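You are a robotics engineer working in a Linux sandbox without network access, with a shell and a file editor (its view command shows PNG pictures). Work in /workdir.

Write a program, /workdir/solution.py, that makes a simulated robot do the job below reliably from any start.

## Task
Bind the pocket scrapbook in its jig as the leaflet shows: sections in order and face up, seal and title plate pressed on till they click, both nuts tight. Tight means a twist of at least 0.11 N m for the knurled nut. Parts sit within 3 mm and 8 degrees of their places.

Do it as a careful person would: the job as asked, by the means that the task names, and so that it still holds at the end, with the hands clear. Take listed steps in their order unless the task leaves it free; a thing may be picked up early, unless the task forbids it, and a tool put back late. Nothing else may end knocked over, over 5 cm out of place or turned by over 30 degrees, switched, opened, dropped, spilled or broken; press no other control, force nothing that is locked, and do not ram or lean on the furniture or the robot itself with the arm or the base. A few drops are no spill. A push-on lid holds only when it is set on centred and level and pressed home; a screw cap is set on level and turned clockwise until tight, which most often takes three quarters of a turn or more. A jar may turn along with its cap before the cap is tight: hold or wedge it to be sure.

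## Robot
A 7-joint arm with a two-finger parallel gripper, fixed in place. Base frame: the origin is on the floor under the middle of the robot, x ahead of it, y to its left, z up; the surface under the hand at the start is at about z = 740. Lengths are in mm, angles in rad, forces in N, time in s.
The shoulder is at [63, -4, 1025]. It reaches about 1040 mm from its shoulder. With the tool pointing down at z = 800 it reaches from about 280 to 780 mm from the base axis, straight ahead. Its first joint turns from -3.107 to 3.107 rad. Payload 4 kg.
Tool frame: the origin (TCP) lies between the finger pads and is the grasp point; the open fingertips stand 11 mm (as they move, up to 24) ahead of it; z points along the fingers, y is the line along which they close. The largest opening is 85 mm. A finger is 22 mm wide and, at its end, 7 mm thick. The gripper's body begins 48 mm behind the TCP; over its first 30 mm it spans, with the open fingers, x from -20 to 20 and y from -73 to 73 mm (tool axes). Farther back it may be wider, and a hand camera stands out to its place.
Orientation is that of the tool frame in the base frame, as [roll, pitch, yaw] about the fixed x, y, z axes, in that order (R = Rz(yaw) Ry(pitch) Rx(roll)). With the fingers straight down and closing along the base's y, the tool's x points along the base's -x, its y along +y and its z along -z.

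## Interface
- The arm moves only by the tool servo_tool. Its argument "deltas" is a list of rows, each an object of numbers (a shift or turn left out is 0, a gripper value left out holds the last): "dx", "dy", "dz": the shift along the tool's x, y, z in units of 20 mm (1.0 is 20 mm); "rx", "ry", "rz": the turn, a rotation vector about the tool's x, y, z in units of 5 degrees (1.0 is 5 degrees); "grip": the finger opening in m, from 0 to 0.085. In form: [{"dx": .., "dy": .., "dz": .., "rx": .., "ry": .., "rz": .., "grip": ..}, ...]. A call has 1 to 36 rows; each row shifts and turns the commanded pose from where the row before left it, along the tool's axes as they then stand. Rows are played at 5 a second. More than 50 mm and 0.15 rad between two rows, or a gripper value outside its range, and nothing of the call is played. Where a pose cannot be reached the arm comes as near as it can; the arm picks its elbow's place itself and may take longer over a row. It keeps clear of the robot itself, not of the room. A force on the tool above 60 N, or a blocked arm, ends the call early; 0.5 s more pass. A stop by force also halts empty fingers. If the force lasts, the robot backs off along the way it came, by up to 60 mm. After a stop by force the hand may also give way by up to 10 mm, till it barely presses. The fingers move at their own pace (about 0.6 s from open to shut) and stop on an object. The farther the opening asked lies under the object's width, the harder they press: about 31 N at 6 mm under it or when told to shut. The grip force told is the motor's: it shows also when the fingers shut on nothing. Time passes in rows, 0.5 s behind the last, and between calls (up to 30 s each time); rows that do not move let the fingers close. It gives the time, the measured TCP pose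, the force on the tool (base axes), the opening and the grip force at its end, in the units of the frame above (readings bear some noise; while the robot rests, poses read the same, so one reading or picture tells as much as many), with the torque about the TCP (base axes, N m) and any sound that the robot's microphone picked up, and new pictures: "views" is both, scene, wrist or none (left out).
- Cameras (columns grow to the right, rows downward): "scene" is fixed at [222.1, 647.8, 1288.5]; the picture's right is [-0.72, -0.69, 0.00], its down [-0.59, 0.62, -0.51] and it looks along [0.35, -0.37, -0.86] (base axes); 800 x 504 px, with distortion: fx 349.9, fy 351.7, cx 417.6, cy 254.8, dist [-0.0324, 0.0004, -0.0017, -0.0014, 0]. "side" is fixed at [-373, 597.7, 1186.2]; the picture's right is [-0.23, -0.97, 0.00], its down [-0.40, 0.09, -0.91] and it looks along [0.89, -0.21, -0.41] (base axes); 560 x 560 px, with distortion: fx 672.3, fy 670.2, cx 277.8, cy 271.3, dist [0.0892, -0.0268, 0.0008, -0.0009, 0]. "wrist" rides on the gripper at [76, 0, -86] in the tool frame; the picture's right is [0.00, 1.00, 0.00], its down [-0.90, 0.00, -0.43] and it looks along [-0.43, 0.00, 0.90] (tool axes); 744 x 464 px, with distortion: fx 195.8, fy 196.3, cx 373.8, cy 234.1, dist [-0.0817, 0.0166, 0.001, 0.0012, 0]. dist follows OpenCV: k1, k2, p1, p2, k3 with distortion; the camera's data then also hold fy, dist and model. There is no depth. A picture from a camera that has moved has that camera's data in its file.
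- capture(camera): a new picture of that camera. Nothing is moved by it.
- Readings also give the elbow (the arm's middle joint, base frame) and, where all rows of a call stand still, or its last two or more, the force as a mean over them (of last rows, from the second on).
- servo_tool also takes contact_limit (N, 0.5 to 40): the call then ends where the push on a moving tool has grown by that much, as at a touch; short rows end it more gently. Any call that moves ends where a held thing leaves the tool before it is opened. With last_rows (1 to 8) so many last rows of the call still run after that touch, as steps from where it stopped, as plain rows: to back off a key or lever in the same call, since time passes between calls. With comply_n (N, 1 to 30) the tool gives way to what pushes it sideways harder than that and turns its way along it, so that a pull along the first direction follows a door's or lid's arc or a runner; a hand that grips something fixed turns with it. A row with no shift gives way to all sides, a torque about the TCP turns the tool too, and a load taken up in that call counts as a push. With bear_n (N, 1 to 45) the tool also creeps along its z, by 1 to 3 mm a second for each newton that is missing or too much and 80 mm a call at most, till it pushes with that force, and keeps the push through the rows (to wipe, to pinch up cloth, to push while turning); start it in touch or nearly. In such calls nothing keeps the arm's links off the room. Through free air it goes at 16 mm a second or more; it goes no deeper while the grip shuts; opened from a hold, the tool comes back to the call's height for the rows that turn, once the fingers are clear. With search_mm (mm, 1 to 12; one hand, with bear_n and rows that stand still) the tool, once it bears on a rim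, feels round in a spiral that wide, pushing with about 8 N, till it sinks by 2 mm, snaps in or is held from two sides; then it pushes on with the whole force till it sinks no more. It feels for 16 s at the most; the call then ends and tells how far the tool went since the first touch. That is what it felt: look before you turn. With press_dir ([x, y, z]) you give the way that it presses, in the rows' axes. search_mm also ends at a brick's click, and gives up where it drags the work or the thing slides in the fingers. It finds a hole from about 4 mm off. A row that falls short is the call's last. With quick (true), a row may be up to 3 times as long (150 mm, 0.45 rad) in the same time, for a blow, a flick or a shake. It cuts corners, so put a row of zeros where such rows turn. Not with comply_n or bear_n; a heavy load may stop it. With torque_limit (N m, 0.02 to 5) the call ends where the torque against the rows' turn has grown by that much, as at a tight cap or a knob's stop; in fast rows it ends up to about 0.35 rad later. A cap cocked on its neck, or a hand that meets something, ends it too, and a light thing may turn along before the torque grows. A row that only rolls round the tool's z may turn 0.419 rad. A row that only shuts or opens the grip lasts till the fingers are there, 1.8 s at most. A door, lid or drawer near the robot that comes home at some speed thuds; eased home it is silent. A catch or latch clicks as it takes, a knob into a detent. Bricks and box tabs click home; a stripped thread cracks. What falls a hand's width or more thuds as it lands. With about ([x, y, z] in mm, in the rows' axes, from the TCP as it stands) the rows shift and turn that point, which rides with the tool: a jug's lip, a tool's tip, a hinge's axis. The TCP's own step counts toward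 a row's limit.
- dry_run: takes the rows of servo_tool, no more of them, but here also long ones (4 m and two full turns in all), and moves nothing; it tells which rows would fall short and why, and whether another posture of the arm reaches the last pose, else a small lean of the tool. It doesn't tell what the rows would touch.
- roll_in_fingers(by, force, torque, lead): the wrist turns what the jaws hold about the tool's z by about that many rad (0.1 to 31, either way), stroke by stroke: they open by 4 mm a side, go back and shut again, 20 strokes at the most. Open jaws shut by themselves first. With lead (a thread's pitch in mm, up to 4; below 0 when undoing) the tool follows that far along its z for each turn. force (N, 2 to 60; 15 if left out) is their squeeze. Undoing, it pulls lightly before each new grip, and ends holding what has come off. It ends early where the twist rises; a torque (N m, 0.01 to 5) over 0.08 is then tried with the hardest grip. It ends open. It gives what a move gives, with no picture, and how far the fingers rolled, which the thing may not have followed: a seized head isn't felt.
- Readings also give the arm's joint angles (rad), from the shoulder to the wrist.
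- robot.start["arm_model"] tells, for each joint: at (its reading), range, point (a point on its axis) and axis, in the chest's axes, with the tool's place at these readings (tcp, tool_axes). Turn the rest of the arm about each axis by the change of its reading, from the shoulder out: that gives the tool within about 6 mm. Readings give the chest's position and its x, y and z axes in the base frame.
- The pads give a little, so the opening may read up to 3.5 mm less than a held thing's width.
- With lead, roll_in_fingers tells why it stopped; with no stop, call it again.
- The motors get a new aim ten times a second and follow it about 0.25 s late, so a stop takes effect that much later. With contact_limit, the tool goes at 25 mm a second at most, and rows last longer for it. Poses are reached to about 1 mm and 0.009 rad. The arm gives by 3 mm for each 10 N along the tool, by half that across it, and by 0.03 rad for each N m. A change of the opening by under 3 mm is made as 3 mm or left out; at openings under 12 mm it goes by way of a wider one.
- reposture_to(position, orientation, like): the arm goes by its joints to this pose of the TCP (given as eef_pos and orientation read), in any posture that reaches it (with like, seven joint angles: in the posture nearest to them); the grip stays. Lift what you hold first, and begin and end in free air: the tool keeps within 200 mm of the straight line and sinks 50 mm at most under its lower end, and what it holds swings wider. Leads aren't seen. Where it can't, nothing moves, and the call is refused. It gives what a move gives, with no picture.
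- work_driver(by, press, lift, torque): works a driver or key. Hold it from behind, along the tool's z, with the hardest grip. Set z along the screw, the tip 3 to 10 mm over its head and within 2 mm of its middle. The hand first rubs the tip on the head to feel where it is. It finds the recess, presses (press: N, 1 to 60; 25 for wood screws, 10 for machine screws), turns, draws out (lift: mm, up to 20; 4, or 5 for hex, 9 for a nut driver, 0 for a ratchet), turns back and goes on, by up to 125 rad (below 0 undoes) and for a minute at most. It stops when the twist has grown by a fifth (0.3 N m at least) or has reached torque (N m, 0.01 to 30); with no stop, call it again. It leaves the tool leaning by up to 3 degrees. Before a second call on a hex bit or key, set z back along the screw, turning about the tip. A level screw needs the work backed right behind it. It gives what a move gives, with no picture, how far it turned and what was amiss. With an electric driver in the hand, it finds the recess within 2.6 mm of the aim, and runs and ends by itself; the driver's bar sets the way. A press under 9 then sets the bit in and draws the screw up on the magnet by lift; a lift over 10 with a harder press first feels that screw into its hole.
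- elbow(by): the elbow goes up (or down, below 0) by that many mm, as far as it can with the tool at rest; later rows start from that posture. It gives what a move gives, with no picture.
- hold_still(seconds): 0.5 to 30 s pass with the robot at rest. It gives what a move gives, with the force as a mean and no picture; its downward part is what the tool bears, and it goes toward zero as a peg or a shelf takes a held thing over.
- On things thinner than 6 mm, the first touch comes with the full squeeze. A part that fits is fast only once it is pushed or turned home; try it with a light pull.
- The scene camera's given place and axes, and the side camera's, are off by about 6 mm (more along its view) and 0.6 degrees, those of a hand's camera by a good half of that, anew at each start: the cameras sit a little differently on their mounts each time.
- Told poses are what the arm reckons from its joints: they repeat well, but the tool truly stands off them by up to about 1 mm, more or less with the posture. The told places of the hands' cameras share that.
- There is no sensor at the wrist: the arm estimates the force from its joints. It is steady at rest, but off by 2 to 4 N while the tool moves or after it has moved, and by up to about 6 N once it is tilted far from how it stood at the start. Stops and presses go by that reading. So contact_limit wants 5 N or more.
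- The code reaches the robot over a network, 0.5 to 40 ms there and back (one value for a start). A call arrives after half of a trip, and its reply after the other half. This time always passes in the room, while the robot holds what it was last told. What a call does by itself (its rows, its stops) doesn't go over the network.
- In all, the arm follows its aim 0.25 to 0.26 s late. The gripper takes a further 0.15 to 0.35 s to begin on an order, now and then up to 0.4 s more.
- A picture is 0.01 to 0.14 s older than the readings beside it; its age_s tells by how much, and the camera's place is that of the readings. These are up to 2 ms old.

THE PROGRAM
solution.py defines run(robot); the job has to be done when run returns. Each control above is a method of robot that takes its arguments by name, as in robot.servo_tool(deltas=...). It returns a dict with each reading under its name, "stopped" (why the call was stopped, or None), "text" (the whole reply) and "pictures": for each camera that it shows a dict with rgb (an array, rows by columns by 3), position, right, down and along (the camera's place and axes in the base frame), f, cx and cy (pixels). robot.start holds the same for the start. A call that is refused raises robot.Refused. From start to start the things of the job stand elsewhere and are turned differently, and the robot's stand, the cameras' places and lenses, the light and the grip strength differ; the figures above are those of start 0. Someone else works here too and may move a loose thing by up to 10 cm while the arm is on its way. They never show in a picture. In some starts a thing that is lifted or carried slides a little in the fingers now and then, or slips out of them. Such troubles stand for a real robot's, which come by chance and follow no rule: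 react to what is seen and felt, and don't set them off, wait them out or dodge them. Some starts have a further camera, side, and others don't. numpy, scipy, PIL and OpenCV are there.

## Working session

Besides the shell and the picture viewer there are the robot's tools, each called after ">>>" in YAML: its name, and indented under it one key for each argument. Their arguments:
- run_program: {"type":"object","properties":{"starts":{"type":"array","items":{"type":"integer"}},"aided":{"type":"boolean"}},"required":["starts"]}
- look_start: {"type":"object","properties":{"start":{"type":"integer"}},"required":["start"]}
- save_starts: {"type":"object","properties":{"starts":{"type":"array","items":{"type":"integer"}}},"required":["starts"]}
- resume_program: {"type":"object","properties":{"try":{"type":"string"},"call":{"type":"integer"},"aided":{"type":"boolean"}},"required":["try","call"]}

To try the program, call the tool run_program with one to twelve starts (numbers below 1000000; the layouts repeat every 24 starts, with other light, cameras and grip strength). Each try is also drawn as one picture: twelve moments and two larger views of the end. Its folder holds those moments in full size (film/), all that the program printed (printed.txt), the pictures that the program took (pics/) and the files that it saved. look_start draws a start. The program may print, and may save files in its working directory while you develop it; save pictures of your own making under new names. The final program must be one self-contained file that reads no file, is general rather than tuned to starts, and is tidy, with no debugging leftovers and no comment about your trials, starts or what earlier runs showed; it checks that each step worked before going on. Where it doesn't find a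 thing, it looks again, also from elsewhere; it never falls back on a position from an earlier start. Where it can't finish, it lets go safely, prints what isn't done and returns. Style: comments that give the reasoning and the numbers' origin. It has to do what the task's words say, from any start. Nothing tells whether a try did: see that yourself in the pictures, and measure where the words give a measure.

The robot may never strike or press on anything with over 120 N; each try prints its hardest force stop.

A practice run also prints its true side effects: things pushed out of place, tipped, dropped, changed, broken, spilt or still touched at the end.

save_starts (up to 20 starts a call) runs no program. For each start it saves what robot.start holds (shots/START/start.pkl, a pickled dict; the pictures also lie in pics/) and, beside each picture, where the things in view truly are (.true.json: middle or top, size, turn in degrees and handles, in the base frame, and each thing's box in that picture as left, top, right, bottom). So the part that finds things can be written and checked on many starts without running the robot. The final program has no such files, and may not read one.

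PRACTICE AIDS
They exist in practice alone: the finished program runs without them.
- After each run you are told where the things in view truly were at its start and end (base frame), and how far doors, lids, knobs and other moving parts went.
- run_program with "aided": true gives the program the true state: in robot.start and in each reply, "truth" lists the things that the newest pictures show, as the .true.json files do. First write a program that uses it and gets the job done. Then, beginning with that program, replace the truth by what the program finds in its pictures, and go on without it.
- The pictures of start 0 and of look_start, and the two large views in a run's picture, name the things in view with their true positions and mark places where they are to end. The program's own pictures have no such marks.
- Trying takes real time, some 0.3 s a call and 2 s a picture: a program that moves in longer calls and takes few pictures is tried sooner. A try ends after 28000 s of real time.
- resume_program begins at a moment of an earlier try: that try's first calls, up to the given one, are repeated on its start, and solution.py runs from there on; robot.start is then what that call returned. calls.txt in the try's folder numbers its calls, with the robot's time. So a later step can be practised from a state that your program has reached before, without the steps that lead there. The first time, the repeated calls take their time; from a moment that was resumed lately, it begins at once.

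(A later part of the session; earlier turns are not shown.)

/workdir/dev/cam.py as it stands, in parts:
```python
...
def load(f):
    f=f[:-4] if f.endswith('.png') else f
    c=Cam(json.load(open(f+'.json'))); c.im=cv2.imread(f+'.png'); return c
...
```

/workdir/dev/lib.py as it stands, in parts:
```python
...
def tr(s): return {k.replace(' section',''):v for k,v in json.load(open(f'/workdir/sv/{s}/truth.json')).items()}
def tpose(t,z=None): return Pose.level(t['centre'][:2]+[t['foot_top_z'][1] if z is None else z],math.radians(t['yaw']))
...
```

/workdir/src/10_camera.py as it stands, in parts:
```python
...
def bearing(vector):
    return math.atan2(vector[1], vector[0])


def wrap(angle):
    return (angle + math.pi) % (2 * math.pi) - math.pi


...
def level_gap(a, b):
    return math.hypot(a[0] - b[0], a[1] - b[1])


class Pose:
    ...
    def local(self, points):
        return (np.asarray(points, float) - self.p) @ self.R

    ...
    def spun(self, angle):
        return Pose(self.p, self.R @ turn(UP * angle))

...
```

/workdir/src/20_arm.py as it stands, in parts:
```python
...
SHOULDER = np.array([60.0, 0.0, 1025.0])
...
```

```bash
cd /workdir; cat src/00_head.py src/10_camera.py
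```

```text
"""Binds the pocket scrapbook."""
import math

import cv2
import numpy as np
from scipy.optimize import linear_sum_assignment
from scipy.spatial.transform import Rotation


# ---------------------------------------------------------------- geometry

UP = np.array([0.0, 0.0, 1.0])


def heading(angle):
    """Level unit vector at this angle from the base's x."""
    return np.array([math.cos(angle), math.sin(angle), 0.0])


def bearing(vector):
    return math.atan2(vector[1], vector[0])


def wrap(angle):
    return (angle + math.pi) % (2 * math.pi) - math.pi


def turn(rotation_vector):
    return cv2.Rodrigues(np.asarray(rotation_vector, float))[0]


def turn_vector(matrix):
    return Rotation.from_matrix(matrix).as_rotvec()


def unit(vectors):
    return vectors / (np.linalg.norm(vectors, axis=-1, keepdims=True) + 1e-12)


def at_height(point, z):
    return np.array([point[0], point[1], z], float)


def level_gap(a, b):
    return math.hypot(a[0] - b[0], a[1] - b[1])


class Pose:
    """A frame: origin p (mm) and axes R (columns). pose(points) gives its points in the parent frame."""

    def __init__(self, p, R=np.eye(3)):
        self.p, self.R = np.array(p, float), np.array(R, float)

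    @staticmethod
    def level(p, yaw):
        return Pose(p, turn(UP * yaw))

    def __call__(self, points):
        return np.asarray(points, float) @ self.R.T + self.p

    def __matmul__(self, other):
        return Pose(self(other.p), self.R @ other.R)

    def local(self, points):
        return (np.asarray(points, float) - self.p) @ self.R

    def inverse(self):
        return Pose(-self.p @ self.R, self.R.T)

    def shifted(self, by):
        return Pose(self.p + by, self.R)

    def nudged(self, six):
        """Shifted by six[:3] and turned about its own origin by six[3:], both in the parent's axes."""
        return Pose(self.p + six[:3], turn(six[3:]) @ self.R)

    def spun(self, angle):
        return Pose(self.p, self.R @ turn(UP * angle))

    @property
    def yaw(self):
        return bearing(self.R[:, 0])

    @property
    def tilt(self):
        return math.acos(min(1.0, abs(self.R[2, 2])))


# ---------------------------------------------------------------- pictures

def fingertip(opening):
    """How far the fingertips stand ahead of the TCP; felt by touching the table at these openings."""
    return float(np.interp(opening, [0, 16, 28, 40, 54, 66, 85], [24.0, 24.3, 23.9, 22.8, 20.6, 17.4, 11.0]))


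def box_corners(xs, ys, zs):
    return np.array([(x, y, z) for x in xs for y in ys for z in zs], float)


def hand_hulls(opening):
    """Convex pieces that cover the gripper, in the tool frame: body, then pad and links of each finger."""
    tip, half = fingertip(opening), opening / 2
    hulls = [np.vstack([box_corners((-20, 20), (-35, 35), (-48,)), box_corners((-38, 38), (-45, 45), (-75, -100))])]
    for side in (-1, 1):
        knuckle = box_corners((-14, 14), (side * half, side * (half + 15)), (tip - 36,))
        hulls.append(np.vstack([box_corners((-11, 11), (side * half, side * (half + 7.5)), (tip,)), knuckle]))
        hulls.append(np.vstack([knuckle, box_corners((-20, 20), (side * (half + 2), side * (half + 22)), (tip - 48,)),
                                box_corners((-20, 20), (side * 8, side * (64 + half / 4)), (-62, -90))]))
    return hulls


class View:
    """One picture and its camera. mount is the found error of the hand camera's told pose, in its own axes."""

    def __init__(self, picture, mount=np.zeros(6), tool=None, opening=0.0):
        self.rgb = np.asarray(picture["rgb"], np.float32)
        u, _, vt = np.linalg.svd(np.array([picture["right"], picture["down"], picture["along"]], float).T)
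        self.told = Pose(picture["position"], u @ vt)
        self.focal = np.array([picture["f"], picture.get("fy", picture["f"])], float)
        self.middle = np.array([picture["cx"], picture["cy"]], float)
        self.dist = np.array(picture.get("dist", np.zeros(5)), float)
        self.tool, self.opening = tool, opening
        self.remount(mount)
        self.clear = np.ones(self.rgb.shape[:2], np.uint8)
        if tool is not None:
            for hull in hand_hulls(opening):
                self.blank(tool(hull))

    def remount(self, mount):
        self.camera = self.told @ Pose(mount[:3], turn(mount[3:]))

    def project(self, points):
        local = self.camera.local(points)
        depth = np.maximum(local[..., 2], 1.0)
        x, y = local[..., 0] / depth, local[..., 1] / depth
        r2 = np.minimum(x * x + y * y, 9.0)  # the lens polynomial means nothing far outside the picture
        k1, k2, p1, p2, k3 = self.dist
        gain = 1 + r2 * (k1 + r2 * (k2 + r2 * k3))
        bent = np.stack([x * gain + 2 * p1 * x * y + p2 * (r2 + 2 * x * x),
                         y * gain + p1 * (r2 + 2 * y * y) + 2 * p2 * x * y], -1)
        return np.where(local[..., 2:] > 1.0, bent * self.focal + self.middle, -1e4)

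    def blank(self, hull, margin=3):
        """Leaves out the part of the picture that a convex body covers."""
        # Points between the corners follow the bent outline that the wide lens gives a straight edge.
        dense = np.vstack([hull * share + hull[:, None] * (1 - share) for share in (0.25, 0.5)]).reshape(-1, 3)
        pixels = self.project(dense[self.camera.local(dense)[:, 2] > 5])
        if len(pixels) > 2:
            outline = cv2.convexHull(np.clip(pixels, -3000, 3000).round().astype(np.int32))
            cv2.fillConvexPoly(self.clear, outline, 0)
            cv2.polylines(self.clear, [outline], True, 0, 2 * margin)

    def sample(self, pixels):
        """Colours at these pixels, and whether each lies in the picture and clear of the hand."""
        grid = pixels.reshape(pixels.shape[0], -1, 2).astype(np.float32)
        colours = cv2.remap(self.rgb, grid, None, cv2.INTER_CUBIC, borderMode=cv2.BORDER_REPLICATE)
        seen = cv2.remap(self.clear, grid, None, cv2.INTER_NEAREST) > 0
        return colours.reshape(pixels.shape[:-1] + (3,)), seen.reshape(pixels.shape[:-1])

    def sees(self, points):
        return self.sample(self.project(np.atleast_2d(points)))[1]

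    def plan(self, pose, half, step):
        """The picture redrawn on a plane: rows run along the pose's y, columns along its x."""
        xs, ys = (np.arange(-round(h / step), round(h / step) + 1) * step for h in half)
        points = pose(np.stack(np.broadcast_arrays(xs[None, :], ys[:, None], 0.0), -1))
        return self.sample(self.project(points)) + (points,)


# ---------------------------------------------------------------- fitting outlines to pictures

SAMPLES = 6  # per piece of an outline; their mean profile evens out grain and printed patterns


class Outline:
    """Short pieces of a thing's edges in its own frame.

    points, out (away from the thing) and along are pieces x SAMPLES x 3. sign is +1 where the outside is the
    brighter side, -1 where it is the darker, 0 where that isn't known.
    """

    def __init__(self, points, out, along, sign=0, weight=1.0):
        self.points = np.asarray(points, float)
        self.out, self.along = (np.broadcast_to(v, self.points.shape) for v in (out, along))
        self.sign, self.weight = (np.broadcast_to(v, len(self.points)).astype(float) for v in (sign, weight))

    def __add__(self, other):
        return Outline(*(np.concatenate([getattr(self, name), getattr(other, name)])
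                         for name in ("points", "out", "along", "sign", "weight")))

    def only(self, keep):
        return Outline(self.points[keep], self.out[keep], self.along[keep], self.sign[keep], self.weight[keep])

    def facing(self, eye):
        """Tangent of the angle under which the wall below each piece is seen; below 0 the wall is hidden."""
        sight = eye - self.points.mean(1)
        return (sight * self.out.mean(1)).sum(1) / np.maximum(sight[:, 2], 1.0)

    def upper_rim(self, eye):
        """A wall in view adds its foot as a second edge close by, so its rim is trusted less."""
        return Outline(self.points, self.out, self.along, self.sign,
                       self.weight * np.where(self.facing(eye) > 0.03, 0.3, 1.0))

    def silhouette(self, eye, height):
        """The outer edge of a body of one colour: the foot of walls in view, the rim of the others."""
        drop = np.where(self.facing(eye) > 0, height, 0.0)[:, None, None] * UP
        return Outline(self.points - drop, self.out, self.along, self.sign, self.weight)


def spread(pieces):
    return ((np.arange(pieces * SAMPLES) + 0.5) / (pieces * SAMPLES)).reshape(pieces, SAMPLES, 1)


def line(start, end, out, piece=10.0, **kind):
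    start, end = np.asarray(start, float), np.asarray(end, float)
    pieces = max(1, round(np.linalg.norm(end - start) / piece))
    return Outline(start + spread(pieces) * (end - start), out, unit(end - start), **kind)


def polygon(corners, z=0.0, trim=1.5, piece=10.0, **kind):
    """Sides of a polygon, each cut short by trim at its corners, which blur rounds off."""
    corners = np.array([at_height(c, z) for c in corners])
    following = np.roll(corners, -1, 0)
    sense = np.sign(np.cross(corners, following)[:, 2].sum())
    sides = [line(a + unit(b - a) * trim, b - unit(b - a) * trim, sense * np.cross(unit(b - a), UP), piece, **kind)
             for a, b in zip(corners, following)]
    return sum(sides[1:], sides[0])


def rectangle(half, **kind):
    x, y = half
    return polygon([(x, -y), (x, y), (-x, y), (-x, -y)], **kind)


def circle(centre, radius, pieces=8, **kind):
    angles = spread(pieces)[..., 0] * 2 * math.pi
    out = np.stack([np.cos(angles), np.sin(angles), 0 * angles], -1)
    return Outline(np.asarray(centre, float) + radius * out, out, np.cross(UP, out), **kind)


def rod(eye, foot, low, high, radius, **kind):
    """The two silhouette lines of an upright rod."""
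    foot = np.asarray(foot, float)
    sight = at_height(eye - foot, 0.0)
    side = unit(np.cross(UP, sight))
    left, right = (line(foot + s * radius * side + low * UP, foot + s * radius * side + high * UP, s * side, **kind)
                   for s in (-1, 1))
    return left + right


class Edges:
    """Where a picture shows the pieces of an outline, looked for within reach pixels of a supposed pose."""

    def __init__(self, view, outline, pose, reach):
        world = pose(outline.points)
        pixels = view.project(world)
        along = unit(view.project(world + 0.5 * outline.along @ pose.R.T) - pixels)
        normal = along[..., ::-1] * [1, -1]
        outward = view.project(world + 0.5 * outline.out @ pose.R.T) - pixels
        normal = normal * np.where((normal * outward).sum(-1, keepdims=True) < 0, -1, 1)
        steps = np.arange(-reach - 1.0, reach + 1.01, 0.25)
        colours, seen = view.sample(pixels[:, :, None] + normal[:, :, None] * steps[:, None])
        profile = colours.mean(1)
        # The step over 1.5 pixels, relative to the brightness there, so that shade and full light count alike.
        step = (profile[:, 6:] - profile[:, :-6]) / (profile.mean((1, 2)) + 40)[:, None, None]
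        strength = np.sqrt((step ** 2).mean(-1))
        strength[step.mean(-1) * outline.sign[:, None] < 0] = 0
        offsets, inner = steps[4:-4], strength[:, 1:-1]
        peak = (inner >= strength[:, :-2]) & (inner > strength[:, 2:])
        best = (peak * inner * np.exp(-(offsets / reach) ** 2)).argmax(1)
        rows = np.arange(len(best))
        before, top, after = (strength[rows, best + k] for k in range(3))
        offset = offsets[best] + 0.125 * (before - after) / np.minimum(before - 2 * top + after, -1e-6)
        visible = seen[:, :, len(steps) // 2 - 4:len(steps) // 2 + 5].all((1, 2)) & seen[rows, :, best + 4].all(1)
        found = visible & peak[rows, best] & (top > 0.025)
        self.view, self.outline, self.found, self.visible = view, outline, found, visible
        self.points, self.normal = outline.points[found], normal[found]
        self.target = (pixels * normal).sum(-1).mean(1)[found] + offset[found]
        self.weight = (outline.weight * np.minimum(top / 0.12, 1.0))[found]

    def errors(self, pose):
        return (self.view.project(pose(self.points)) * self.normal).sum(-1).mean(1) - self.target


EDGE_NOISE = 0.35  # pixels; the scatter of a piece about a good fit


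class Fit:
    """The pose of a thing from its outline in one or more views.

    shape(eye) gives the outline as seen from eye (in the thing's frame). The guess holds the result with the
    spreads in sigma (mm, rad; base axes). Where mount is given, the hand camera's mount is refined too.
    support is the share of the pieces in sight that lie on an edge; shown is the share in sight.
    """

    def __init__(self, views, shape, guess, sigma, reaches=(5, 3, 2, 1.5), mount=None):
        sigma = np.array(sigma if mount is None else (*sigma, *MOUNT_SIGMA), float)
        state = np.zeros(6) if mount is None else np.r_[np.zeros(6), mount]

        def pose_at(values):
            if mount is not None:
                for view in views:
                    view.remount(values[6:])
            return guess.nudged(values[:6])

        def errors_at(values):
            pose = pose_at(values)
            return np.concatenate([e.errors(pose) for e in edges])

        probe = np.tile([1e-2] * 3 + [1e-4] * 3, len(state) // 6)
        for reach in reaches:
            pose = pose_at(state)
            edges = [Edges(view, shape(pose.local(view.camera.p)), pose, reach) for view in views]
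            weight = np.concatenate([e.weight for e in edges])
            errors = errors_at(state)
            slopes = np.stack([errors_at(state + d) - errors for d in np.diag(probe)], 1) / probe
            change = np.zeros(len(state))
            for width in np.geomspace(reach, max(reach / 4, 0.5), 6):  # stray edges lose their say step by step
                trust = weight / (1 + ((errors + slopes @ change) / width) ** 2) ** 2 / EDGE_NOISE ** 2
                normal = slopes.T @ (slopes * trust[:, None]) + np.diag(sigma ** -2)
                change = -np.linalg.solve(normal, slopes.T @ (trust * errors) + state / sigma ** 2)
            state = state + change
        self.pose, self.mount, self.edges = pose_at(state), state[6:], edges
        self.spread = np.sqrt(np.diag(np.linalg.inv(normal)))
        in_sight = sum((e.outline.weight * e.visible).sum() for e in edges)
        self.support = (weight * np.exp(-(errors_at(state) / 0.9) ** 2)).sum() / max(in_sight, 1e-6)
        self.shown = in_sight / sum(e.outline.weight.sum() for e in edges)


# The hand camera is told to be off by about 3.5 mm (more along its view) and 0.35 degrees.
MOUNT_SIGMA = (5.0, 5.0, 10.0, 0.01, 0.01, 0.01)
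```

```bash
cd /workdir; cat src/15_search.py src/20_arm.py src/30_parts.py; cat dev/build.sh dev/lib.py dev/xdev.py
```

```text
# ---------------------------------------------------------------- searching pictures

class Plan:
    """A picture redrawn from above on a level plane, to be searched for outlines."""

    def __init__(self, view, centre, half, step):
        self.view, self.step = view, step
        self.rgb, self.seen, self.points = view.plan(Pose(centre), (half, half), step)
        # Very flat lines of sight smear the picture beyond use.
        sight = view.camera.p - self.points
        self.seen &= sight[..., 2] > 0.42 * np.linalg.norm(sight, axis=-1)
        smooth = cv2.GaussianBlur(self.rgb, (0, 0), 0.7)
        level = smooth.mean(-1, keepdims=True) + 40
        gx, gy = (cv2.Sobel(smooth, cv2.CV_32F, dx, 1 - dx) / 8 / level for dx in (1, 0))
        self.steepness = np.sqrt((gx * gx + gy * gy).mean(-1))
        # An edge's direction as a doubled angle is the same for either sense of the step, and sums to
        # nothing over a pattern. Its length nears 1 for a clear edge, however strong.
        scale = self.seen / (self.steepness ** 2 + 0.025 ** 2)
        self.field = [cv2.GaussianBlur((part.mean(-1) * scale).astype(np.float32), (0, 0), 0.6)
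                      for part in (gx * gx - gy * gy, 2 * gx * gy)]

    def scores(self, outline, yaw):
        """For each place, the mean agreement of the edges there with the outline at this yaw (1 at best)."""
        R = turn(UP * yaw)
        points = outline.points.reshape(-1, 3) @ R.T
        angle = np.arctan2(*(outline.out.reshape(-1, 3) @ R.T)[:, 1::-1].T)
        weight = np.repeat(outline.weight, SAMPLES) / outline.weight.sum() / SAMPLES
        cells = np.round(points[:, 1::-1] / self.step).astype(int)
        half = np.abs(cells).max(0)
        total = 0
        for part, wave in zip(self.field, (np.cos, np.sin)):
            kernel = np.zeros(2 * half + 1, np.float32)
            np.add.at(kernel, tuple((cells + half).T), weight * wave(2 * angle))
            total = total + cv2.filter2D(part, -1, kernel, borderType=cv2.BORDER_CONSTANT)
        return total

    def matches(self, outline, yaws, least, apart, most=12):
        """The best places and yaws for a flat outline, at least apart mm from each other: (score, pose)."""
        best, which = np.full(self.seen.shape, -1.0, np.float32), np.zeros(self.seen.shape)
        for yaw in yaws:
            scores = self.scores(outline, yaw)
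            which[scores > best] = yaw
            best = np.maximum(best, scores)
        found = []
        while len(found) < most and best.max() > least:
            cell = np.unravel_index(best.argmax(), best.shape)
            found.append((float(best[cell]), Pose.level(self.points[cell], which[cell])))
            cv2.circle(best, (int(cell[1]), int(cell[0])), round(apart / self.step), -1.0, -1)
        return found


def half_turn(step_degrees):
    return np.radians(np.arange(0, 180, step_degrees))


# ---------------------------------------------------------------- the arm

ROW_MM, ROW_RAD = 20.0, math.radians(5)  # servo_tool's units
MOST_ROWS = 36
SHOULDER = np.array([60.0, 0.0, 1025.0])


def downward(angle):
    """Tool axes with the fingers straight down and the camera's side (tool x) at this angle."""
    return np.c_[heading(angle), np.cross(-UP, heading(angle)), -UP]


def leaning(R):
    """The level turn vector that takes a straight-down tool to these axes."""
    axis = np.cross(-UP, R[:, 2])
    return unit(axis) * math.atan2(np.linalg.norm(axis), -R[2, 2])


def wrist_roll(pose):
    """The camera's side against the direction away from the shoulder; the last joint ends at 175 degrees of it."""
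    return wrap(bearing((turn(-leaning(pose.R)) @ pose.R)[:, 0]) - bearing(pose.p - SHOULDER))


def between(a, b, step):
    """Poses along the straight line from a to b. The hand rolls the way round that the last joint allows."""
    lean_a, lean_b = leaning(a.R), leaning(b.R)
    roll = wrist_roll(b) - wrist_roll(a) + wrap(bearing(b.p - SHOULDER) - bearing(a.p - SHOULDER))
    first = wrist_roll(a) + bearing(a.p - SHOULDER)
    swing = abs(roll) + np.linalg.norm(lean_b - lean_a)
    count = max(1, math.ceil(max(np.linalg.norm(b.p - a.p) / step, swing / 0.13)))
    return [Pose(a.p + s * (b.p - a.p), turn(lean_a + s * (lean_b - lean_a)) @ downward(first + s * roll))
            for s in np.arange(1, count + 1) / count]


class Arm:
    """The controls in terms of poses. aim is the commanded pose, from which the next rows count."""

    def __init__(self, robot):
        self.robot = robot
        self.mount = np.zeros(6)
        self.read(robot.start)
        self.aim = self.pose

    def read(self, reply):
        self.reply = reply
        self.pose = Pose(reply["eef_pos"], Rotation.from_euler("xyz", reply["orientation"]).as_matrix())
        self.opening, self.force = reply["opening"], np.array(reply["force"], float)
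        self.stopped = reply.get("stopped")

    def rows(self, poses):
        rows = []
        for before, after in zip([self.aim] + poses, poses):
            step = np.r_[before.local(after.p) / ROW_MM, turn_vector(before.R.T @ after.R) / ROW_RAD]
            rows.append(dict(zip(("dx", "dy", "dz", "rx", "ry", "rz"), map(float, step))))
        return rows

    def play(self, poses, grip=None, **options):
        """Runs one row a pose; False if a call was stopped."""
        for first in range(0, len(poses), MOST_ROWS):
            part = poses[first:first + MOST_ROWS]
            rows = self.rows(part)
            if grip is not None:
                rows[0]["grip"] = float(np.clip(grip, 0, 85)) / 1000
            self.read(self.robot.servo_tool(deltas=rows, **options))
            self.aim = self.commanded([self.aim] + part, options)
            if self.stopped:
                return False
        return True

    def commanded(self, poses, options):
        """Where the robot counts on from after a call along these poses."""
        if self.stopped and "row's line" in self.stopped:
            path = [pose for a, b in zip(poses, poses[1:]) for pose in between(a, b, 0.2)]
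            return min(path, key=lambda pose: np.linalg.norm(pose.p - self.pose.p))
        last = poses[-1]
        if self.stopped or "bear_n" in options or np.linalg.norm(last.p - self.pose.p) > 5:
            return self.pose
        # The readings scatter about the commanded pose; leaning toward them keeps small errors from adding up.
        return last.nudged(0.4 * np.r_[self.pose.p - last.p, turn_vector(self.pose.R @ last.R.T)])

    def move(self, *goals, step=40.0, rest=1, **options):
        poses = [self.aim]
        for goal in goals:
            poses += between(poses[-1], goal, step)
        return self.play(poses[1:] + poses[-1:] * rest, **options)

    def settle(self, goal, within=0.4):
        """The joints stick and come to rest up to 1 mm off, elsewhere after each new approach of 3 mm or more."""
        for _ in range(6):
            if not self.move(goal.shifted(3 * UP), goal):
                return False
            twist = abs(turn_vector(self.pose.R @ goal.R.T)[2])
            if level_gap(self.pose.p, goal.p) + 20 * twist < within:
                break
        return True

    def grip(self, opening):
        self.play([self.aim], grip=opening)

    def look(self):
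        picture = self.robot.capture(camera="wrist")["pictures"]["wrist"]
        return View(picture, self.mount, self.pose, self.opening)


# ---------------------------------------------------------------- the parts
# Each part's frame lies in the middle of its top face: x across the book, away from the spine, y along the spine.

TABLE, RAILS, JIG_TOP = 740.0, 751.0, 758.0
POSTS = np.array([(-19.0, 35.0, 0.0), (-19.0, -35.0, 0.0)])
POST_HEIGHT = 63.0  # over the back cover's underside
BRACKET_HEIGHT = 4.8

JIG_PLATE = rectangle((50, 75), z=-0.8, piece=15)
_corner = ((28.6, 54.7), (14.7, 54.7), (14.7, 62.7), (36.6, 62.7), (36.6, 36.7), (28.6, 36.7))
_brackets = [polygon([(sx * x, sy * y) for x, y in _corner], z=BRACKET_HEIGHT, sign=1) for sx in (-1, 1) for sy in (-1, 1)]
JIG_BRACKETS = sum(_brackets[1:], _brackets[0])


def jig_shape(eye):
    return JIG_BRACKETS.silhouette(eye, BRACKET_HEIGHT) + JIG_PLATE.upper_rim(eye)


def posts_shape(eye, low=2.0, high=55.0):
    return rod(eye, POSTS[0], low, high, 2.4, piece=5) + rod(eye, POSTS[1], low, high, 2.4, piece=5)


def back_shape(eye):
    return rectangle((24, 50), sign=-1) + rectangle((27.9, 53.8), sign=1, weight=0.5).silhouette(eye, 4.5) + posts_shape(eye)


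def holes(x, radius=2.9):
    return circle((x, 35, 0), radius, 4) + circle((x, -35, 0), radius, 4)


def section_shape(eye):
    return rectangle((27, 53)).upper_rim(eye) + holes(-19)


def front_shape(eye):
    return rectangle((28, 54)).upper_rim(eye) + holes(-19)


def strip_shape(eye):
    return rectangle((8, 51)).upper_rim(eye) + holes(0)
#!/bin/bash
# build.sh [extra files]: concatenates src/*.py (+extras) into solution.py
cd /workdir; cat src/*.py "$@" > solution.py; python -m py_compile solution.py && wc -l solution.py
import glob,json,sys,os,time
sys.path.insert(0,'/workdir/dev')
from mont import mont
for _f in sorted(glob.glob('/workdir/src/*.py')): exec(compile(open(_f).read(),_f,'exec'),globals())
np.set_printoptions(precision=2,suppress=True,linewidth=170)
def lv(f,mount=np.zeros(6)):
    d=json.load(open(f+'.json')); d['rgb']=cv2.imread(f+'.png')[...,::-1]
    tool=Pose(d['eef'],Rotation.from_euler('xyz',d['ori']).as_matrix()) if 'eef' in d else None
    v=View(d,np.array(d['mount']) if mount is None else mount,tool,d.get('opening',0)); v.d=d; return v
def sv(s,k,mount=np.zeros(6)): return lv(f'/workdir/sv/{s}/v{k:02d}',mount)
def tr(s): return {k.replace(' section',''):v for k,v in json.load(open(f'/workdir/sv/{s}/truth.json')).items()}
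def tpose(t,z=None): return Pose.level(t['centre'][:2]+[t['foot_top_z'][1] if z is None else z],math.radians(t['yaw']))
def draw(view,shape,pose,S=3,pad=15,size=None,edges=True):
    o=shape(pose.local(view.camera.p)); uv=view.project(pose(o.points)); f=uv.reshape(-1,2)
    H,W=view.rgb.shape[:2]
    lo=np.clip(f.min(0)-pad,0,[W-20,H-20]).astype(int); hi=np.clip(f.max(0)+pad,lo+20,[W,H]).astype(int)
    if size: S=min(size[0]/(hi-lo)[0],size[1]/(hi-lo)[1])
    im=cv2.resize(view.rgb[lo[1]:hi[1],lo[0]:hi[0],::-1].clip(0,255).astype(np.uint8),None,fx=S,fy=S,interpolation=cv2.INTER_CUBIC)
    if not edges: return im
    e=Edges(view,o,pose,1.5); err=np.full(len(uv),9.); err[e.found]=e.errors(pose)
    for p,er,vis in zip(uv,err,e.visible):
        for q in p[1::3]: cv2.circle(im,tuple((((q-lo+.5)*S-.5)*16).round().astype(int)),14,(255,128,0) if not vis else (0,255,0) if abs(er)<.7 else (0,0,255),-1,cv2.LINE_AA,4)
    return im

import json,os,time
np.set_printoptions(precision=2,suppress=True,linewidth=170)
_n=[0]
def save(view,tag,arm=None):
    f=f'v{_n[0]:03d}_{tag}'; _n[0]+=1
    cv2.imwrite(f+'.png',view.rgb[...,::-1].astype(np.uint8))
    R=view.told.R
    d=dict(position=view.told.p.tolist(),right=R[:,0].tolist(),down=R[:,1].tolist(),along=R[:,2].tolist(),f=view.focal[0],fy=view.focal[1],cx=view.middle[0],cy=view.middle[1],dist=view.dist.tolist(),opening=view.opening)
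    if view.tool is not None: d.update(eef=view.tool.p.tolist(),ori=Rotation.from_matrix(view.tool.R).as_euler('xyz').tolist())
    if arm: d['mount']=list(map(float,arm.mount))
    json.dump(d,open(f+'.json','w')); return view
def say(a,tag,text=False):
    r=a.reply
    print(f"[{r['time_s']:.0f}] {tag}: p",a.pose.p,'aim-p',a.aim.p-a.pose.p,'F',a.force,'T',r['ft_torque'],'op',a.opening,r['grip_force'],'stop',a.stopped, '| '+' '.join(l for l in r['text'].split('\n') if not any(l.startswith(k) for k in ('time_s','eef_pos','orient','force','ft_','opening','grip_f','joint','elbow','chest','truth'))) [:400] if text else '')
```

```bash
cd /workdir; cat dev/ex.py dev/e4.py dev/e5.py dev/e6.py dev/e9.py dev/feat.py; cat dev/mont.py; ls runs | tail -20
```

```text
FLIP=np.array([[0,1,0],[1,0,0],[0,0,-1.]])
def setup(robot):
    a=Arm(robot)
    T={t['name'].replace(' section',''):t for t in robot.start['truth']}
    tp=lambda n,z:Pose.level(T[n]['centre'][:2]+[z],math.radians(T[n]['yaw']))
    J=tp('binding jig',758); az=bearing(J.p-SHOULDER)
    a.move(Pose(a.pose.p,downward(az+2.0)),grip=0)
    V=[]
    a.move(Pose(J([0,-60,203]),downward(J.yaw+math.pi/2)),rest=2); V.append(a.look())
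    for d in (-90,-30,30,90):
        a.move(Pose(J.p+UP*108,downward(az+math.radians(d))),rest=2); V.append(a.look())
    f=Fit(V,jig_shape,J,(10,10,.1,.002,.002,.1),(12,8,5,3,2,1.5),np.zeros(6)); a.mount=f.mount
    print('jig',f.pose.p,math.degrees(f.pose.yaw),list(f.mount))
    return a,tp,f.pose
def tru(a,n):
    for t in a.robot.capture(camera='scene')['truth']+a.robot.capture(camera='wrist')['truth']:
        if t['name'].startswith(n): return t['centre'],t['yaw'],t['tilt']
def pick(a,P,shape,w,t,tag,depth=2,pitch=0):
    for k in range(3):
        hand=Pose([0,0,fingertip(w)])@Pose([0,0,0],turn([0,-pitch,0]))@Pose([0,0,-depth-t],FLIP); G=P@hand.inverse()
        a.move(Pose(at_height(a.aim.p,max(a.aim.p[2],860)),a.aim.R),G.shifted(UP*90),grip=w+18); a.move(G.shifted(UP*40))
        P=Fit([save(a.look(),tag,a)],shape,P,(4,4,.5,.005,.005,.1),(8,5,3,2,1.5)).pose; G=P@hand.inverse()
        a.move(G,step=20); a.grip(max(w-10,0))
        if a.move(G.shifted(UP*90),step=20): break
        say(a,'LOST')
    return inhand(a,hand,shape,tag)
def inhand(a,hand,shape,tag):
    f=Fit([save(a.look(),tag+'held',a)],shape,a.pose@hand,(2,2,1,.03,.03,.03)); h=a.pose.inverse()@f.pose
    print('  inhand',h.p,np.degrees(turn_vector(hand.R.T@h.R)),round(f.support,2)) if f.support<.7 else 0; return h
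def fetch(a,n,shape,w,t,over,depth=2,pitch=0):
    for k in range(4):
        if k: a.move(Pose(at_height(a.aim.p,900),a.aim.R))
        c,yaw,tilt=tru(a,n); z=c[2]+t/2 if n!='back' else c[2]-27.5
        h=pick(a,Pose.level(c[:2]+[z],math.radians(yaw)),shape,w,t,n,depth if z>750 else -.5,pitch)
        if a.move(over@h.inverse()): return h
        say(a,'LOST carry',True)
def run(robot):
    a,tp,J=setup(robot)
    h=fetch(a,'back',back_shape,56,4.5,J.shifted(UP*60))
    G=J.shifted(UP*4.5)@h.inverse()
    a.move(G.shifted(UP*12)); h=inhand(a,h,back_shape,'back'); G=J.shifted(UP*4.5)@h.inverse()
    a.settle(G.shifted(UP*8))
    a.move(G.shifted(-UP*3),step=2,contact_limit=6); print('bottom',(a.pose@h).p[2]-4.5)
    a.grip(72); V=[]
    for d in ((0,0,70),(-40,0,70),(0,-60,70),(40,-60,70)):
        a.move(G.shifted(J.R@d),rest=2); V.append(save(a.look(),'posts',a))
    B=Fit(V,back_shape,J.shifted(UP*4.5),(2,2,2,.05,.05,.05)).pose
    tip=Pose.level(B([0,0,58.5]),B.yaw); z=762.5
    for n in ('road','marbled','ledger','bus','postage','music','blue','moth','dictionary','shell','front'):
        w,t,shape=(56,4.5,front_shape) if n=='front' else (54,4,section_shape)
        if n in('postage','road','dictionary'):
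            S=tp('back cover',755)
            h=fetch(a,n,shape,w,t,S.shifted(UP*80),2,math.radians(30 if n=='postage' else 10)); print(n,'pitched',h.p,np.degrees(leaning(a.pose.R)))
            a.move(S.shifted(UP*8)@h.inverse(),step=20); a.move(S.shifted(-UP*2)@h.inverse(),step=2,contact_limit=6); a.grip(72); a.move(a.aim.shifted(UP*80)); print(tru(a,n))
        h=fetch(a,n,shape,w,t,tip.shifted(UP*25),1.5)
        h=inhand(a,h,shape,n); goal=lambda zz:Pose(at_height(tip.p,zz+t),tip.R)@h.inverse()
        a.settle(goal(tip.p[2]+3)); e=J.R.T@((a.pose@h).p-tip.p)
        ok=a.move(goal(tip.p[2]-8),step=2,contact_limit=5)
        a.move(goal(z-2),step=5,contact_limit=6); print(n,e,ok,'bottom',round((a.pose@h).p[2]-t,1),'tips',round(a.pose.p[2]-fingertip(w),1),'stack',z)
        a.grip(72); a.move(Pose(at_height(a.aim.p,850),a.aim.R)); save(a.look(),'placed',a); print('   ',tru(a,n)); z+=t
    print('J',J.p,J.yaw,list(a.mount))
def run(robot):
    a=Arm(robot); a.mount=np.array([-0.097,1.577,-10.92,-0.0011,0.00694,-0.00219]); J=Pose.level([425.41,470.9,758],-.002)
    D=downward(J.yaw+math.pi/2); V=[]
    for d in ((0,0,95),(0,-60,95),(40,-60,95),(-30,-100,75)):
        a.move(Pose(J(d),D),rest=2); V.append(save(a.look(),'front',a))
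    f=Fit(V,front_shape,J.shifted(UP*51),(2,2,2,.01,.01,.05)); C=f.pose; print('front',C.p,C.yaw,f.support)
    for n,xy,yaw,w,top,dest in (('title',(443.4,356),5,30,756,(9.5,24)),('bee',(380.4,350),5,28,758,(9.5,-24))):
        G=downward(math.radians(yaw+90)); z=752+fingertip(w)
        a.move(Pose(at_height(a.aim.p,880),a.aim.R),Pose([*xy,880],G),grip=w+14)
        for d in ((0,-60,60),(0,0,30)):
            a.move(Pose(np.r_[xy,z]+d,G)); save(a.look(),n,a)
        for k in range(3):
            a.move(Pose([*xy,z],G),step=15); a.grip(w-10); say(a,'grip'); save(a.look(),n+'held',a)
            if a.move(Pose([*xy,860],G),step=20): break
            a.grip(w+14)
        save(a.look(),n+'held',a)
        P=Pose(C([*dest,0]),D); a.move(P.shifted(UP*50)); a.settle(P.shifted(UP*30)); say(a,'over'); save(a.look(),n+'over',a)
        a.move(P.shifted(UP*18),step=2,contact_limit=5); say(a,'touch',True); print(tru(a,n))
        for N in (8,14,20,28):
            a.play([a.aim]*5,bear_n=N); say(a,f'bear {N}',True); print(tru(a,n))
        a.move(a.aim.shifted(UP*6),step=2,contact_limit=5); say(a,'pull',True)
        a.grip(w+7); a.move(a.aim.shifted(UP*40)); save(a.look(),n+'done',a); print(tru(a,n))
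def run(robot):
    a=Arm(robot); a.mount=np.array([-0.097,1.577,-10.92,-0.0011,0.00694,-0.00219]); J=Pose.level([425.41,470.9,758],-.002)
    D=downward(J.yaw+math.pi/2); C=Pose.level([425.6,471.5,809],0)
    a.grip(0); P=Pose(C([9.5,24,29]),D); a.move(P.shifted(UP*12),P.shifted(UP*4)); a.move(P.shifted(-UP*4),step=2,contact_limit=5); say(a,'touch')
    for N in (10,16,22,30):
        a.play([a.aim]*4,bear_n=N); say(a,f'bear {N}',True); print(tru(a,'title'))
    a.move(a.aim.shifted(UP*70)); print(tru(a,'title'))
    S=Pose.level([409,599,754],math.radians(82-180))
    for k in range(3):
        h=pick(a,S,strip_shape,16,3,'strip',1.0); print(h.p)
        if a.move(C.shifted([-19,0,35])@h.inverse()): break
    h=inhand(a,h,strip_shape,'strip'); print(h.p); goal=lambda zz:Pose(at_height(C([-19,0,0]),zz+3),C.R)@h.inverse()
    a.settle(goal(824)); a.move(goal(805),step=2,contact_limit=5); say(a,'strip down'); print((a.pose@h).p)
    a.grip(24); a.move(a.aim.shifted(UP*40)); print(tru(a,'brass')); save(a.look(),'stripdone',a)
    N=np.array([501,592,740.]); G=downward(math.radians(45))
    for d,y in (((-50,-50,90),45),((0,0,70),45),((0,0,70),135),((0,0,45),0)):
        a.move(Pose(N+d,downward(math.radians(y))),grip=32,rest=2); save(a.look(),'nut',a)
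    a.move(Pose(N+[0,0,45],G),grip=0); a.move(Pose(N+[0,0,25],G),step=2,contact_limit=5); say(a,'nut top'); print('nut top',a.pose.p[2]-24)
    a.move(Pose(N+[0,0,60],G))
nut_shape=lambda eye: circle((0,0,0),8,10).upper_rim(eye)+circle((0,0,0),2.6,6,sign=1)
def run(robot):
    a=Arm(robot); a.mount=np.array([-0.097,1.577,-10.92,-0.0011,0.00694,-0.00219]); J=Pose.level([425.41,470.9,758],-.002)
    D=downward(J.yaw+math.pi/2); V=[]
    N=Pose([271.6,595.2,751]); a.move(Pose([500,590,880],D),Pose(N.p+UP*100,D),grip=40)
    for k in range(3):
        V=[]
        for d in (-30,60,150,90):
            a.move(Pose(N.p+UP*32,downward(math.radians(d))),grip=40,rest=2); V.append(a.look())
        f=Fit(V,nut_shape,N,(4,4,2,.001,.001,.001),(4,3,2,1.5),a.mount); N=f.pose; a.mount=f.mount; print('nut',N.p,f.support,f.mount*[1,1,1,57,57,57])
        a.settle(Pose(at_height(N.p,745+24.3),D),.3); a.grip(5); say(a,'grip')
        post=np.array([406.8,506.0,0])
        if a.move(a.aim.shifted(UP*90),Pose(at_height(post,865),D),step=20): break
        say(a,'lost'); a.grip(32)
    h=Pose([0,0,18.3],FLIP); f=Fit([save(a.look(),'nutheld',a)],nut_shape,a.pose@h,(2,2,.5,.001,.001,.001)); h=a.pose.inverse()@f.pose; print(h.p,f.support)
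    G=Pose(at_height(post,821+10.5),np.eye(3)); G=Pose(G.p-D@h.p,D)
    a.settle(G.shifted(UP*3)); say(a,'over'); a.move(G.shifted(-UP*9),step=2,contact_limit=5); say(a,'touch'); print('nut bottom',(a.pose@h).p[2]-10.5); save(a.look(),'nuton',a)
    for k in range(7):
        a.read(robot.roll_in_fingers(by=6,lead=2,torque=.16)); a.aim=a.pose; say(a,'roll',True); print(round(math.degrees(wrist_roll(a.pose))),tru(a,'back')); save(a.look(),'rolled',a)
        if a.stopped: break
    a.move(a.aim.shifted(UP*50)); save(a.look(),'done',a)
from lib import *
def table_colour(view,jig):
    rgb,seen,_=view.plan(Pose(at_height(jig.p,TABLE),jig.R),(380,170),2.0)
    rgb=cv2.GaussianBlur(rgb,(0,0),1); rough=cv2.GaussianBlur(np.abs(cv2.Laplacian(rgb.mean(-1),cv2.CV_32F)),(0,0),2)
    hi,lo=rgb.max(-1),rgb.min(-1)
    plain=seen&(hi<235)&(lo>.68*hi)&(rough<np.percentile(rough[seen],40))
    return np.median(rgb[plain],0)
def looks(view,pose,table):
    rgb,seen,pts=view.plan(pose,(24,49),1.0)
    x,y=pose.local(pts)[...,0],pose.local(pts)[...,1]
    L=np.log(rgb.clip(0,255)+8)
    spine=seen&(x<-12)&(np.abs(np.abs(y)-35)>7); page=seen&(x>-6)
    s=L[spine]; s=s[s.sum(1)<=np.percentile(s.sum(1),30)]
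    paper=np.median(s,0)-np.log(table+8)
    m=page.astype(np.float32)[...,None]
    base=cv2.GaussianBlur(L*m,(0,0),4)/np.maximum(cv2.GaussianBlur(m,(0,0),4),1e-3)[...,None]
    r=(L-base)[page]; lum=r.mean(1); size=np.sqrt((r**2).mean())
    ink=r[lum<=np.percentile(lum,6)].mean(0); ink=ink/np.abs(ink).mean()
    tint=np.sqrt(((r-lum[:,None])**2).mean())/size
    pg=L[page].mean(0)-L[spine].mean(0)
    return np.r_[paper[0]-paper[1],paper[2]-paper[1],np.percentile(L[spine].mean(1),80)-np.log(table+8).mean(),np.log(size),ink[0]-ink[1],ink[2]-ink[1],tint,pg[0]-pg[1],pg[2]-pg[1]]
N=['road map','marbled','ledger','bus ticket','postage','music','blue patterned','moth','dictionary','shell','front cover']
if __name__=='__main__':
    import pickle
    M=json.load(open('mounts.json')); D=pickle.load(open('boards.pkl','rb')); X=[];Y=[];S=[];K=[]
    for s in range(24):
        m=np.array(M[str(s)]); V={k:sv(s,k,m) for k in range(1,16)}; tb=table_colour(V[1],tpose(tr(s)['binding jig']))
        print(tb.round(),end=' ')
        for _,k,n,p,R in [d for d in D if d[0]==s]:
            X.append(looks(V[k],Pose(p,R),tb)); Y.append(N.index(n)); S.append(s);K.append(k)
    X,Y,S,K=map(np.array,(X,Y,S,K)); np.savez('feat.npz',X=X,Y=Y,S=S,K=K); print()
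    for i,n in enumerate(N): print(f'{n:15s}',(Y==i).sum(),np.median(X[Y==i],0),X[Y==i].std(0))
    def cost(x,mu,sd): return (2.5*np.log1p(((x[:,None]-mu)/sd)**2/4)+np.log(sd)).sum(-1)
    for nm,shared in (('own',0),('shared',1)):
        C=np.zeros((len(X),11))
        for s in range(24):
            tr_=S!=s; mu=np.array([np.median(X[tr_&(Y==i)],0) for i in range(11)]); sd=np.array([X[tr_&(Y==i)].std(0) for i in range(11)])
            if shared: sd=np.broadcast_to(np.sqrt((sd**2).mean(0)),sd.shape)
            C[S==s]=cost(X[S==s],mu,sd)
        own=C[np.arange(len(X)),Y]; C2=C.copy(); C2[np.arange(len(X)),Y]=1e9; mg=C2.min(1)-own
        print(nm,'errors',(mg<0).sum(),'margin pct',np.percentile(mg,[.5,2,5,50]),[(int(S[i]),int(K[i]),N[Y[i]][:4],N[C2[i].argmin()][:4],round(mg[i],1)) for i in np.argsort(mg)[:10]])
import sys,cv2,numpy as np
def mont(files,out,cols=3,w=None,labels=None):
    ims=[cv2.imread(f) if isinstance(f,str) else f for f in files]
    if w: ims=[cv2.resize(i,(w,int(i.shape[0]*w/i.shape[1])),interpolation=cv2.INTER_AREA if w<i.shape[1] else cv2.INTER_CUBIC) for i in ims]
    H=max(i.shape[0] for i in ims);W=max(i.shape[1] for i in ims)
    rows=(len(ims)+cols-1)//cols
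    o=np.zeros((rows*H,cols*W,3),np.uint8)
    for k,i in enumerate(ims):
        i=i.copy()
        if labels: cv2.putText(i,str(labels[k]),(4,18),0,0.6,(0,255,255),2)
        o[k//cols*H:k//cols*H+i.shape[0],k%cols*W:k%cols*W+i.shape[1]]=i
    cv2.imwrite(out,o)
if __name__=='__main__':
    mont(sys.argv[4:],sys.argv[1],int(sys.argv[2]),int(sys.argv[3]) or None,[f.split('/')[-1][:-4] for f in sys.argv[4:]])
009_start15
009_start16
009_start17
009_start18
009_start19
009_start20
009_start21
009_start22
009_start23
010_start0
011_start0
012_start0
013_start0
014_start0
015_start0
016_start0
017_start0
018_start0
019_start0
020_start0
```

View /workdir/start0/pics/000_scene.png

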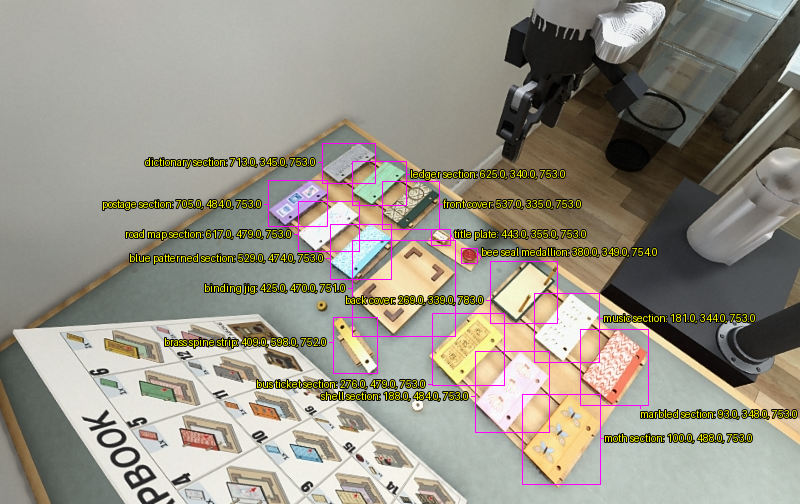

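View /workdir/start0/pics/000_wrist.png

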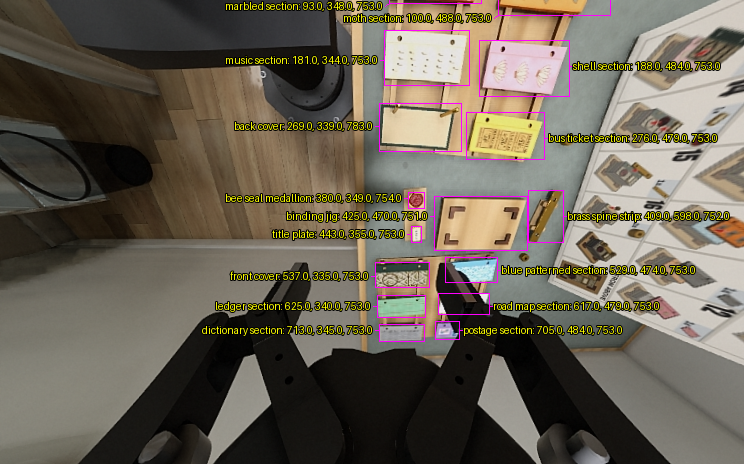

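```bash
cd /workdir/dev; cat mosaic.py t14.py t16.py; cat > t19.py <<'E'
from lib import *
import pickle
nuts=json.load(open('nuts.json'))
for s in range(24):
    T=tr(s); J=tpose(T['binding jig'],758)
    if s in (8,11): J=J.spun(math.pi)
    st=pickle.load(open(f'/workdir/shots/{s}/start.pkl','rb'))
    print(s,'J',J.p[:2].round(),round(math.degrees(J.yaw)),'az',round(math.degrees(bearing(J.p-SHOULDER))),'r',round(level_gap(J.p,SHOULDER)),'hand',J.local(st['eef_pos']).round(),'shoulder',J.local(SHOULDER)[:2].round(),list(st['pictures']))
    o=''
    for n in ('back cover','brass spine strip','title plate'):
        t=T.get(n)
        if t: o+=f" {n[:5]} {J.local(t['centre'])[:2].round()} y{math.degrees(wrap(math.radians(t['yaw'])-J.yaw)):.0f} t{t['tilt']}"
    print('    ',o,'nuts',[J.local(list(q[:2])+[0])[:2].round().tolist() for q in nuts[str(s)]])
E
python t19.py
```

```text
import sys;sys.path.insert(0,'/workdir/dev')
from cam import *
from mont import mont
import math
def frame(s):
    T=json.load(open(f'/workdir/sv/{s}/truth.json'));j=T['binding jig'];J=np.array(j['centre'][:2]+[745.]);y=j['yaw']
    if math.sin(math.atan2(J[1],J[0]-60)-math.radians(y))<0:y+=180
    ex=np.array([math.cos(math.radians(y)),math.sin(math.radians(y)),0]);ey=np.array([-ex[1],ex[0],0]);return J,ex,ey,T
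def mos(s,res=1.7,w=1100,h=500,cx=-80):
    J,ex,ey,T=frame(s);o=J+ex*cx
    xs=(np.arange(int(w/res))+.5)*res-w/2; ys=h/2-(np.arange(int(h/res))+.5)*res
    P=o+xs[None,:,None]*ex+ys[:,None,None]*ey
    best=np.full(P.shape[:2],1e9);out=np.zeros(P.shape[:2]+(3,),np.uint8)
    for k in (1,6,7,8,9):
        c=load(f'/workdir/sv/{s}/v{k:02d}');uv=c.proj(P).astype(np.float32);q=(P-c.p)@c.R
        ok=(q[...,2]>50)&(uv[...,0]>0)&(uv[...,0]<743)&(uv[...,1]>0)&(uv[...,1]<463)&~((uv[...,1]>240+np.abs(uv[...,0]-374)*.35)&(np.abs(uv[...,0]-374)<210))
        d=np.where(ok,np.linalg.norm(P-c.p,axis=-1),1e9);m=d<best;best[m]=d[m]
        out[m]=cv2.remap(c.im,uv[...,0],uv[...,1],cv2.INTER_LINEAR)[m]
    b=np.array([60,0,745])-o;cv2.circle(out,(int((b@ex+w/2)/res),int((h/2-b@ey)/res)),int(720/res),(0,0,255),1)
    return out
if __name__=='__main__':
    mont([mos(s) for s in range(12)],'/workdir/view/a.png',3,None,range(12))
    mont([mos(s) for s in range(12,24)],'/workdir/view/b.png',3,None,range(12,24))
from lib import *
import pickle
from multiprocessing import Pool
cv2.setNumThreads(1)
def one(s):
    T=tr(s); V=[sv(s,k) for k in (1,2,3,4,5)]
    m=Fit(V,jig_shape,tpose(T['binding jig'],758),(10,10,.05,.002,.002,.1),(12,8,5,3,2,1.5),np.zeros(6)).mount
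    rows=[]
    for k in (1,6,7,8,9):
        v=sv(s,k,m); t=time.time(); P=Plan(v,at_height(v.camera.p,754),280,1.3); ms=P.matches(rectangle((27.3,53.3)),half_turn(3),.25,25,16); t=time.time()-t
        for sc,p in ms:
            n=min(T,key=lambda n:level_gap(T[n]['centre'],p.p)); g=level_gap(T[n]['centre'],p.p)
            f=[Fit([v],section_shape,p.spun(a),(4,4,3,.02,.02,.1),(4,2,1.5)) for a in (0,math.pi)]
            ok=abs(wrap(p.yaw-math.radians(T[n]['yaw'])))<1.5
            if not ok: f=f[::-1]
            rows.append((s,k,n if g<12 else None,sc,f[0].support,f[1].support,f[0].shown,level_gap(f[0].pose.p,T[n]['centre']),f[0].pose.p[2],level_gap(p.p,v.camera.p)))
    return m,rows
if __name__=='__main__':
    R=Pool(2).map(one,range(24)); json.dump({s:r[0].tolist() for s,r in enumerate(R)},open('mounts.json','w')); rows=sum([r[1] for r in R],[]); pickle.dump(rows,open('det.pkl','wb'))
    for n in sorted(set(str(r[2]) for r in rows)):
        a=np.array([r[3:] for r in rows if str(r[2])==n]); best=[max([r[3] for r in rows if str(r[2])==n and r[0]==s] or [0]) for s in range(24)]
        print(f'{n:18s}',len(a),'score',np.percentile(a[:,0],[5,50,95]),'min best',round(min(best),2),'sup',np.percentile(a[:,1],[5,50,95]),'flip wrong',int((a[:,2]>a[:,1]).sum()),'gap',np.percentile(a[:,4],[50,95]),'z',np.percentile(a[:,5],[5,50,95]))
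from lib import *
import pickle
from multiprocessing import Pool
cv2.setNumThreads(1)
M=json.load(open('mounts.json'))
NUT=circle((0,0,0),8,8)+circle((0,0,0),2.6,4,sign=1,weight=1.5)
def one(s):
    T=tr(s); J=tpose(T['binding jig']); J=J.spun(math.pi) if s in(8,11) else J; m=np.array(M[str(s)]); C=[]
    for k in (1,6,7,8,9,14,15):
        v=sv(s,k,m); P=Plan(v,at_height(v.camera.p,750.5),330,.9)
        for sc,p in P.matches(NUT,[0],.25,12,14):
            rgb,seen,pts=v.plan(p,(8,8),.5); r=np.linalg.norm(pts-p.p,axis=-1); bore=rgb[r<1.6].mean(0); ring=np.median(rgb[(r>4)&(r<6.5)],0)
            q=J.local(p.p)
            if abs(q[0])<480 and abs(q[1])<260: C.append((sc,k,q,bore.mean()/ring.mean(),ring,p.p,rgb))
    C.sort(key=lambda c:-c[0]+(c[3]>.75)); out=[]
    for c in C:
        if all(level_gap(c[2],o[2])>14 for o in out): out.append(c)
    return out[:4]
R=Pool(2).map(one,range(24)); ims=[]
for s,o in enumerate(R):
    print(s,' | '.join(f"{c[0]:.2f} v{c[1]} ({c[2][0]:.0f},{c[2][1]:.0f}) r{level_gap(c[5],SHOULDER):.0f} b{c[3]:.2f}" for c in o))
    ims.append(np.vstack([cv2.resize(c[6][::-1,:,::-1].clip(0,255).astype(np.uint8),(60,60)) for c in o]))
cv2.imwrite('/workdir/view/a.png',np.hstack(ims)); json.dump([[c[5].tolist() for c in o[:2]] for o in R],open('nuts.json','w'))
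0 J [425. 470.] 0 az 52 r 595 hand [ -56. -194.  226.] shoulder [-365. -470.] ['scene', 'wrist', 'side']Traceback (most recent call last):
  File "/workdir/dev/t19.py", line 13, in <module>
    print('    ',o,'nuts',[J.local(list(q[:2])+[0])[:2].round().tolist() for q in nuts[str(s)]])
                                                                                  ~~~~^^^^^^^^
TypeError: list indices must be integers or slices, not str
```

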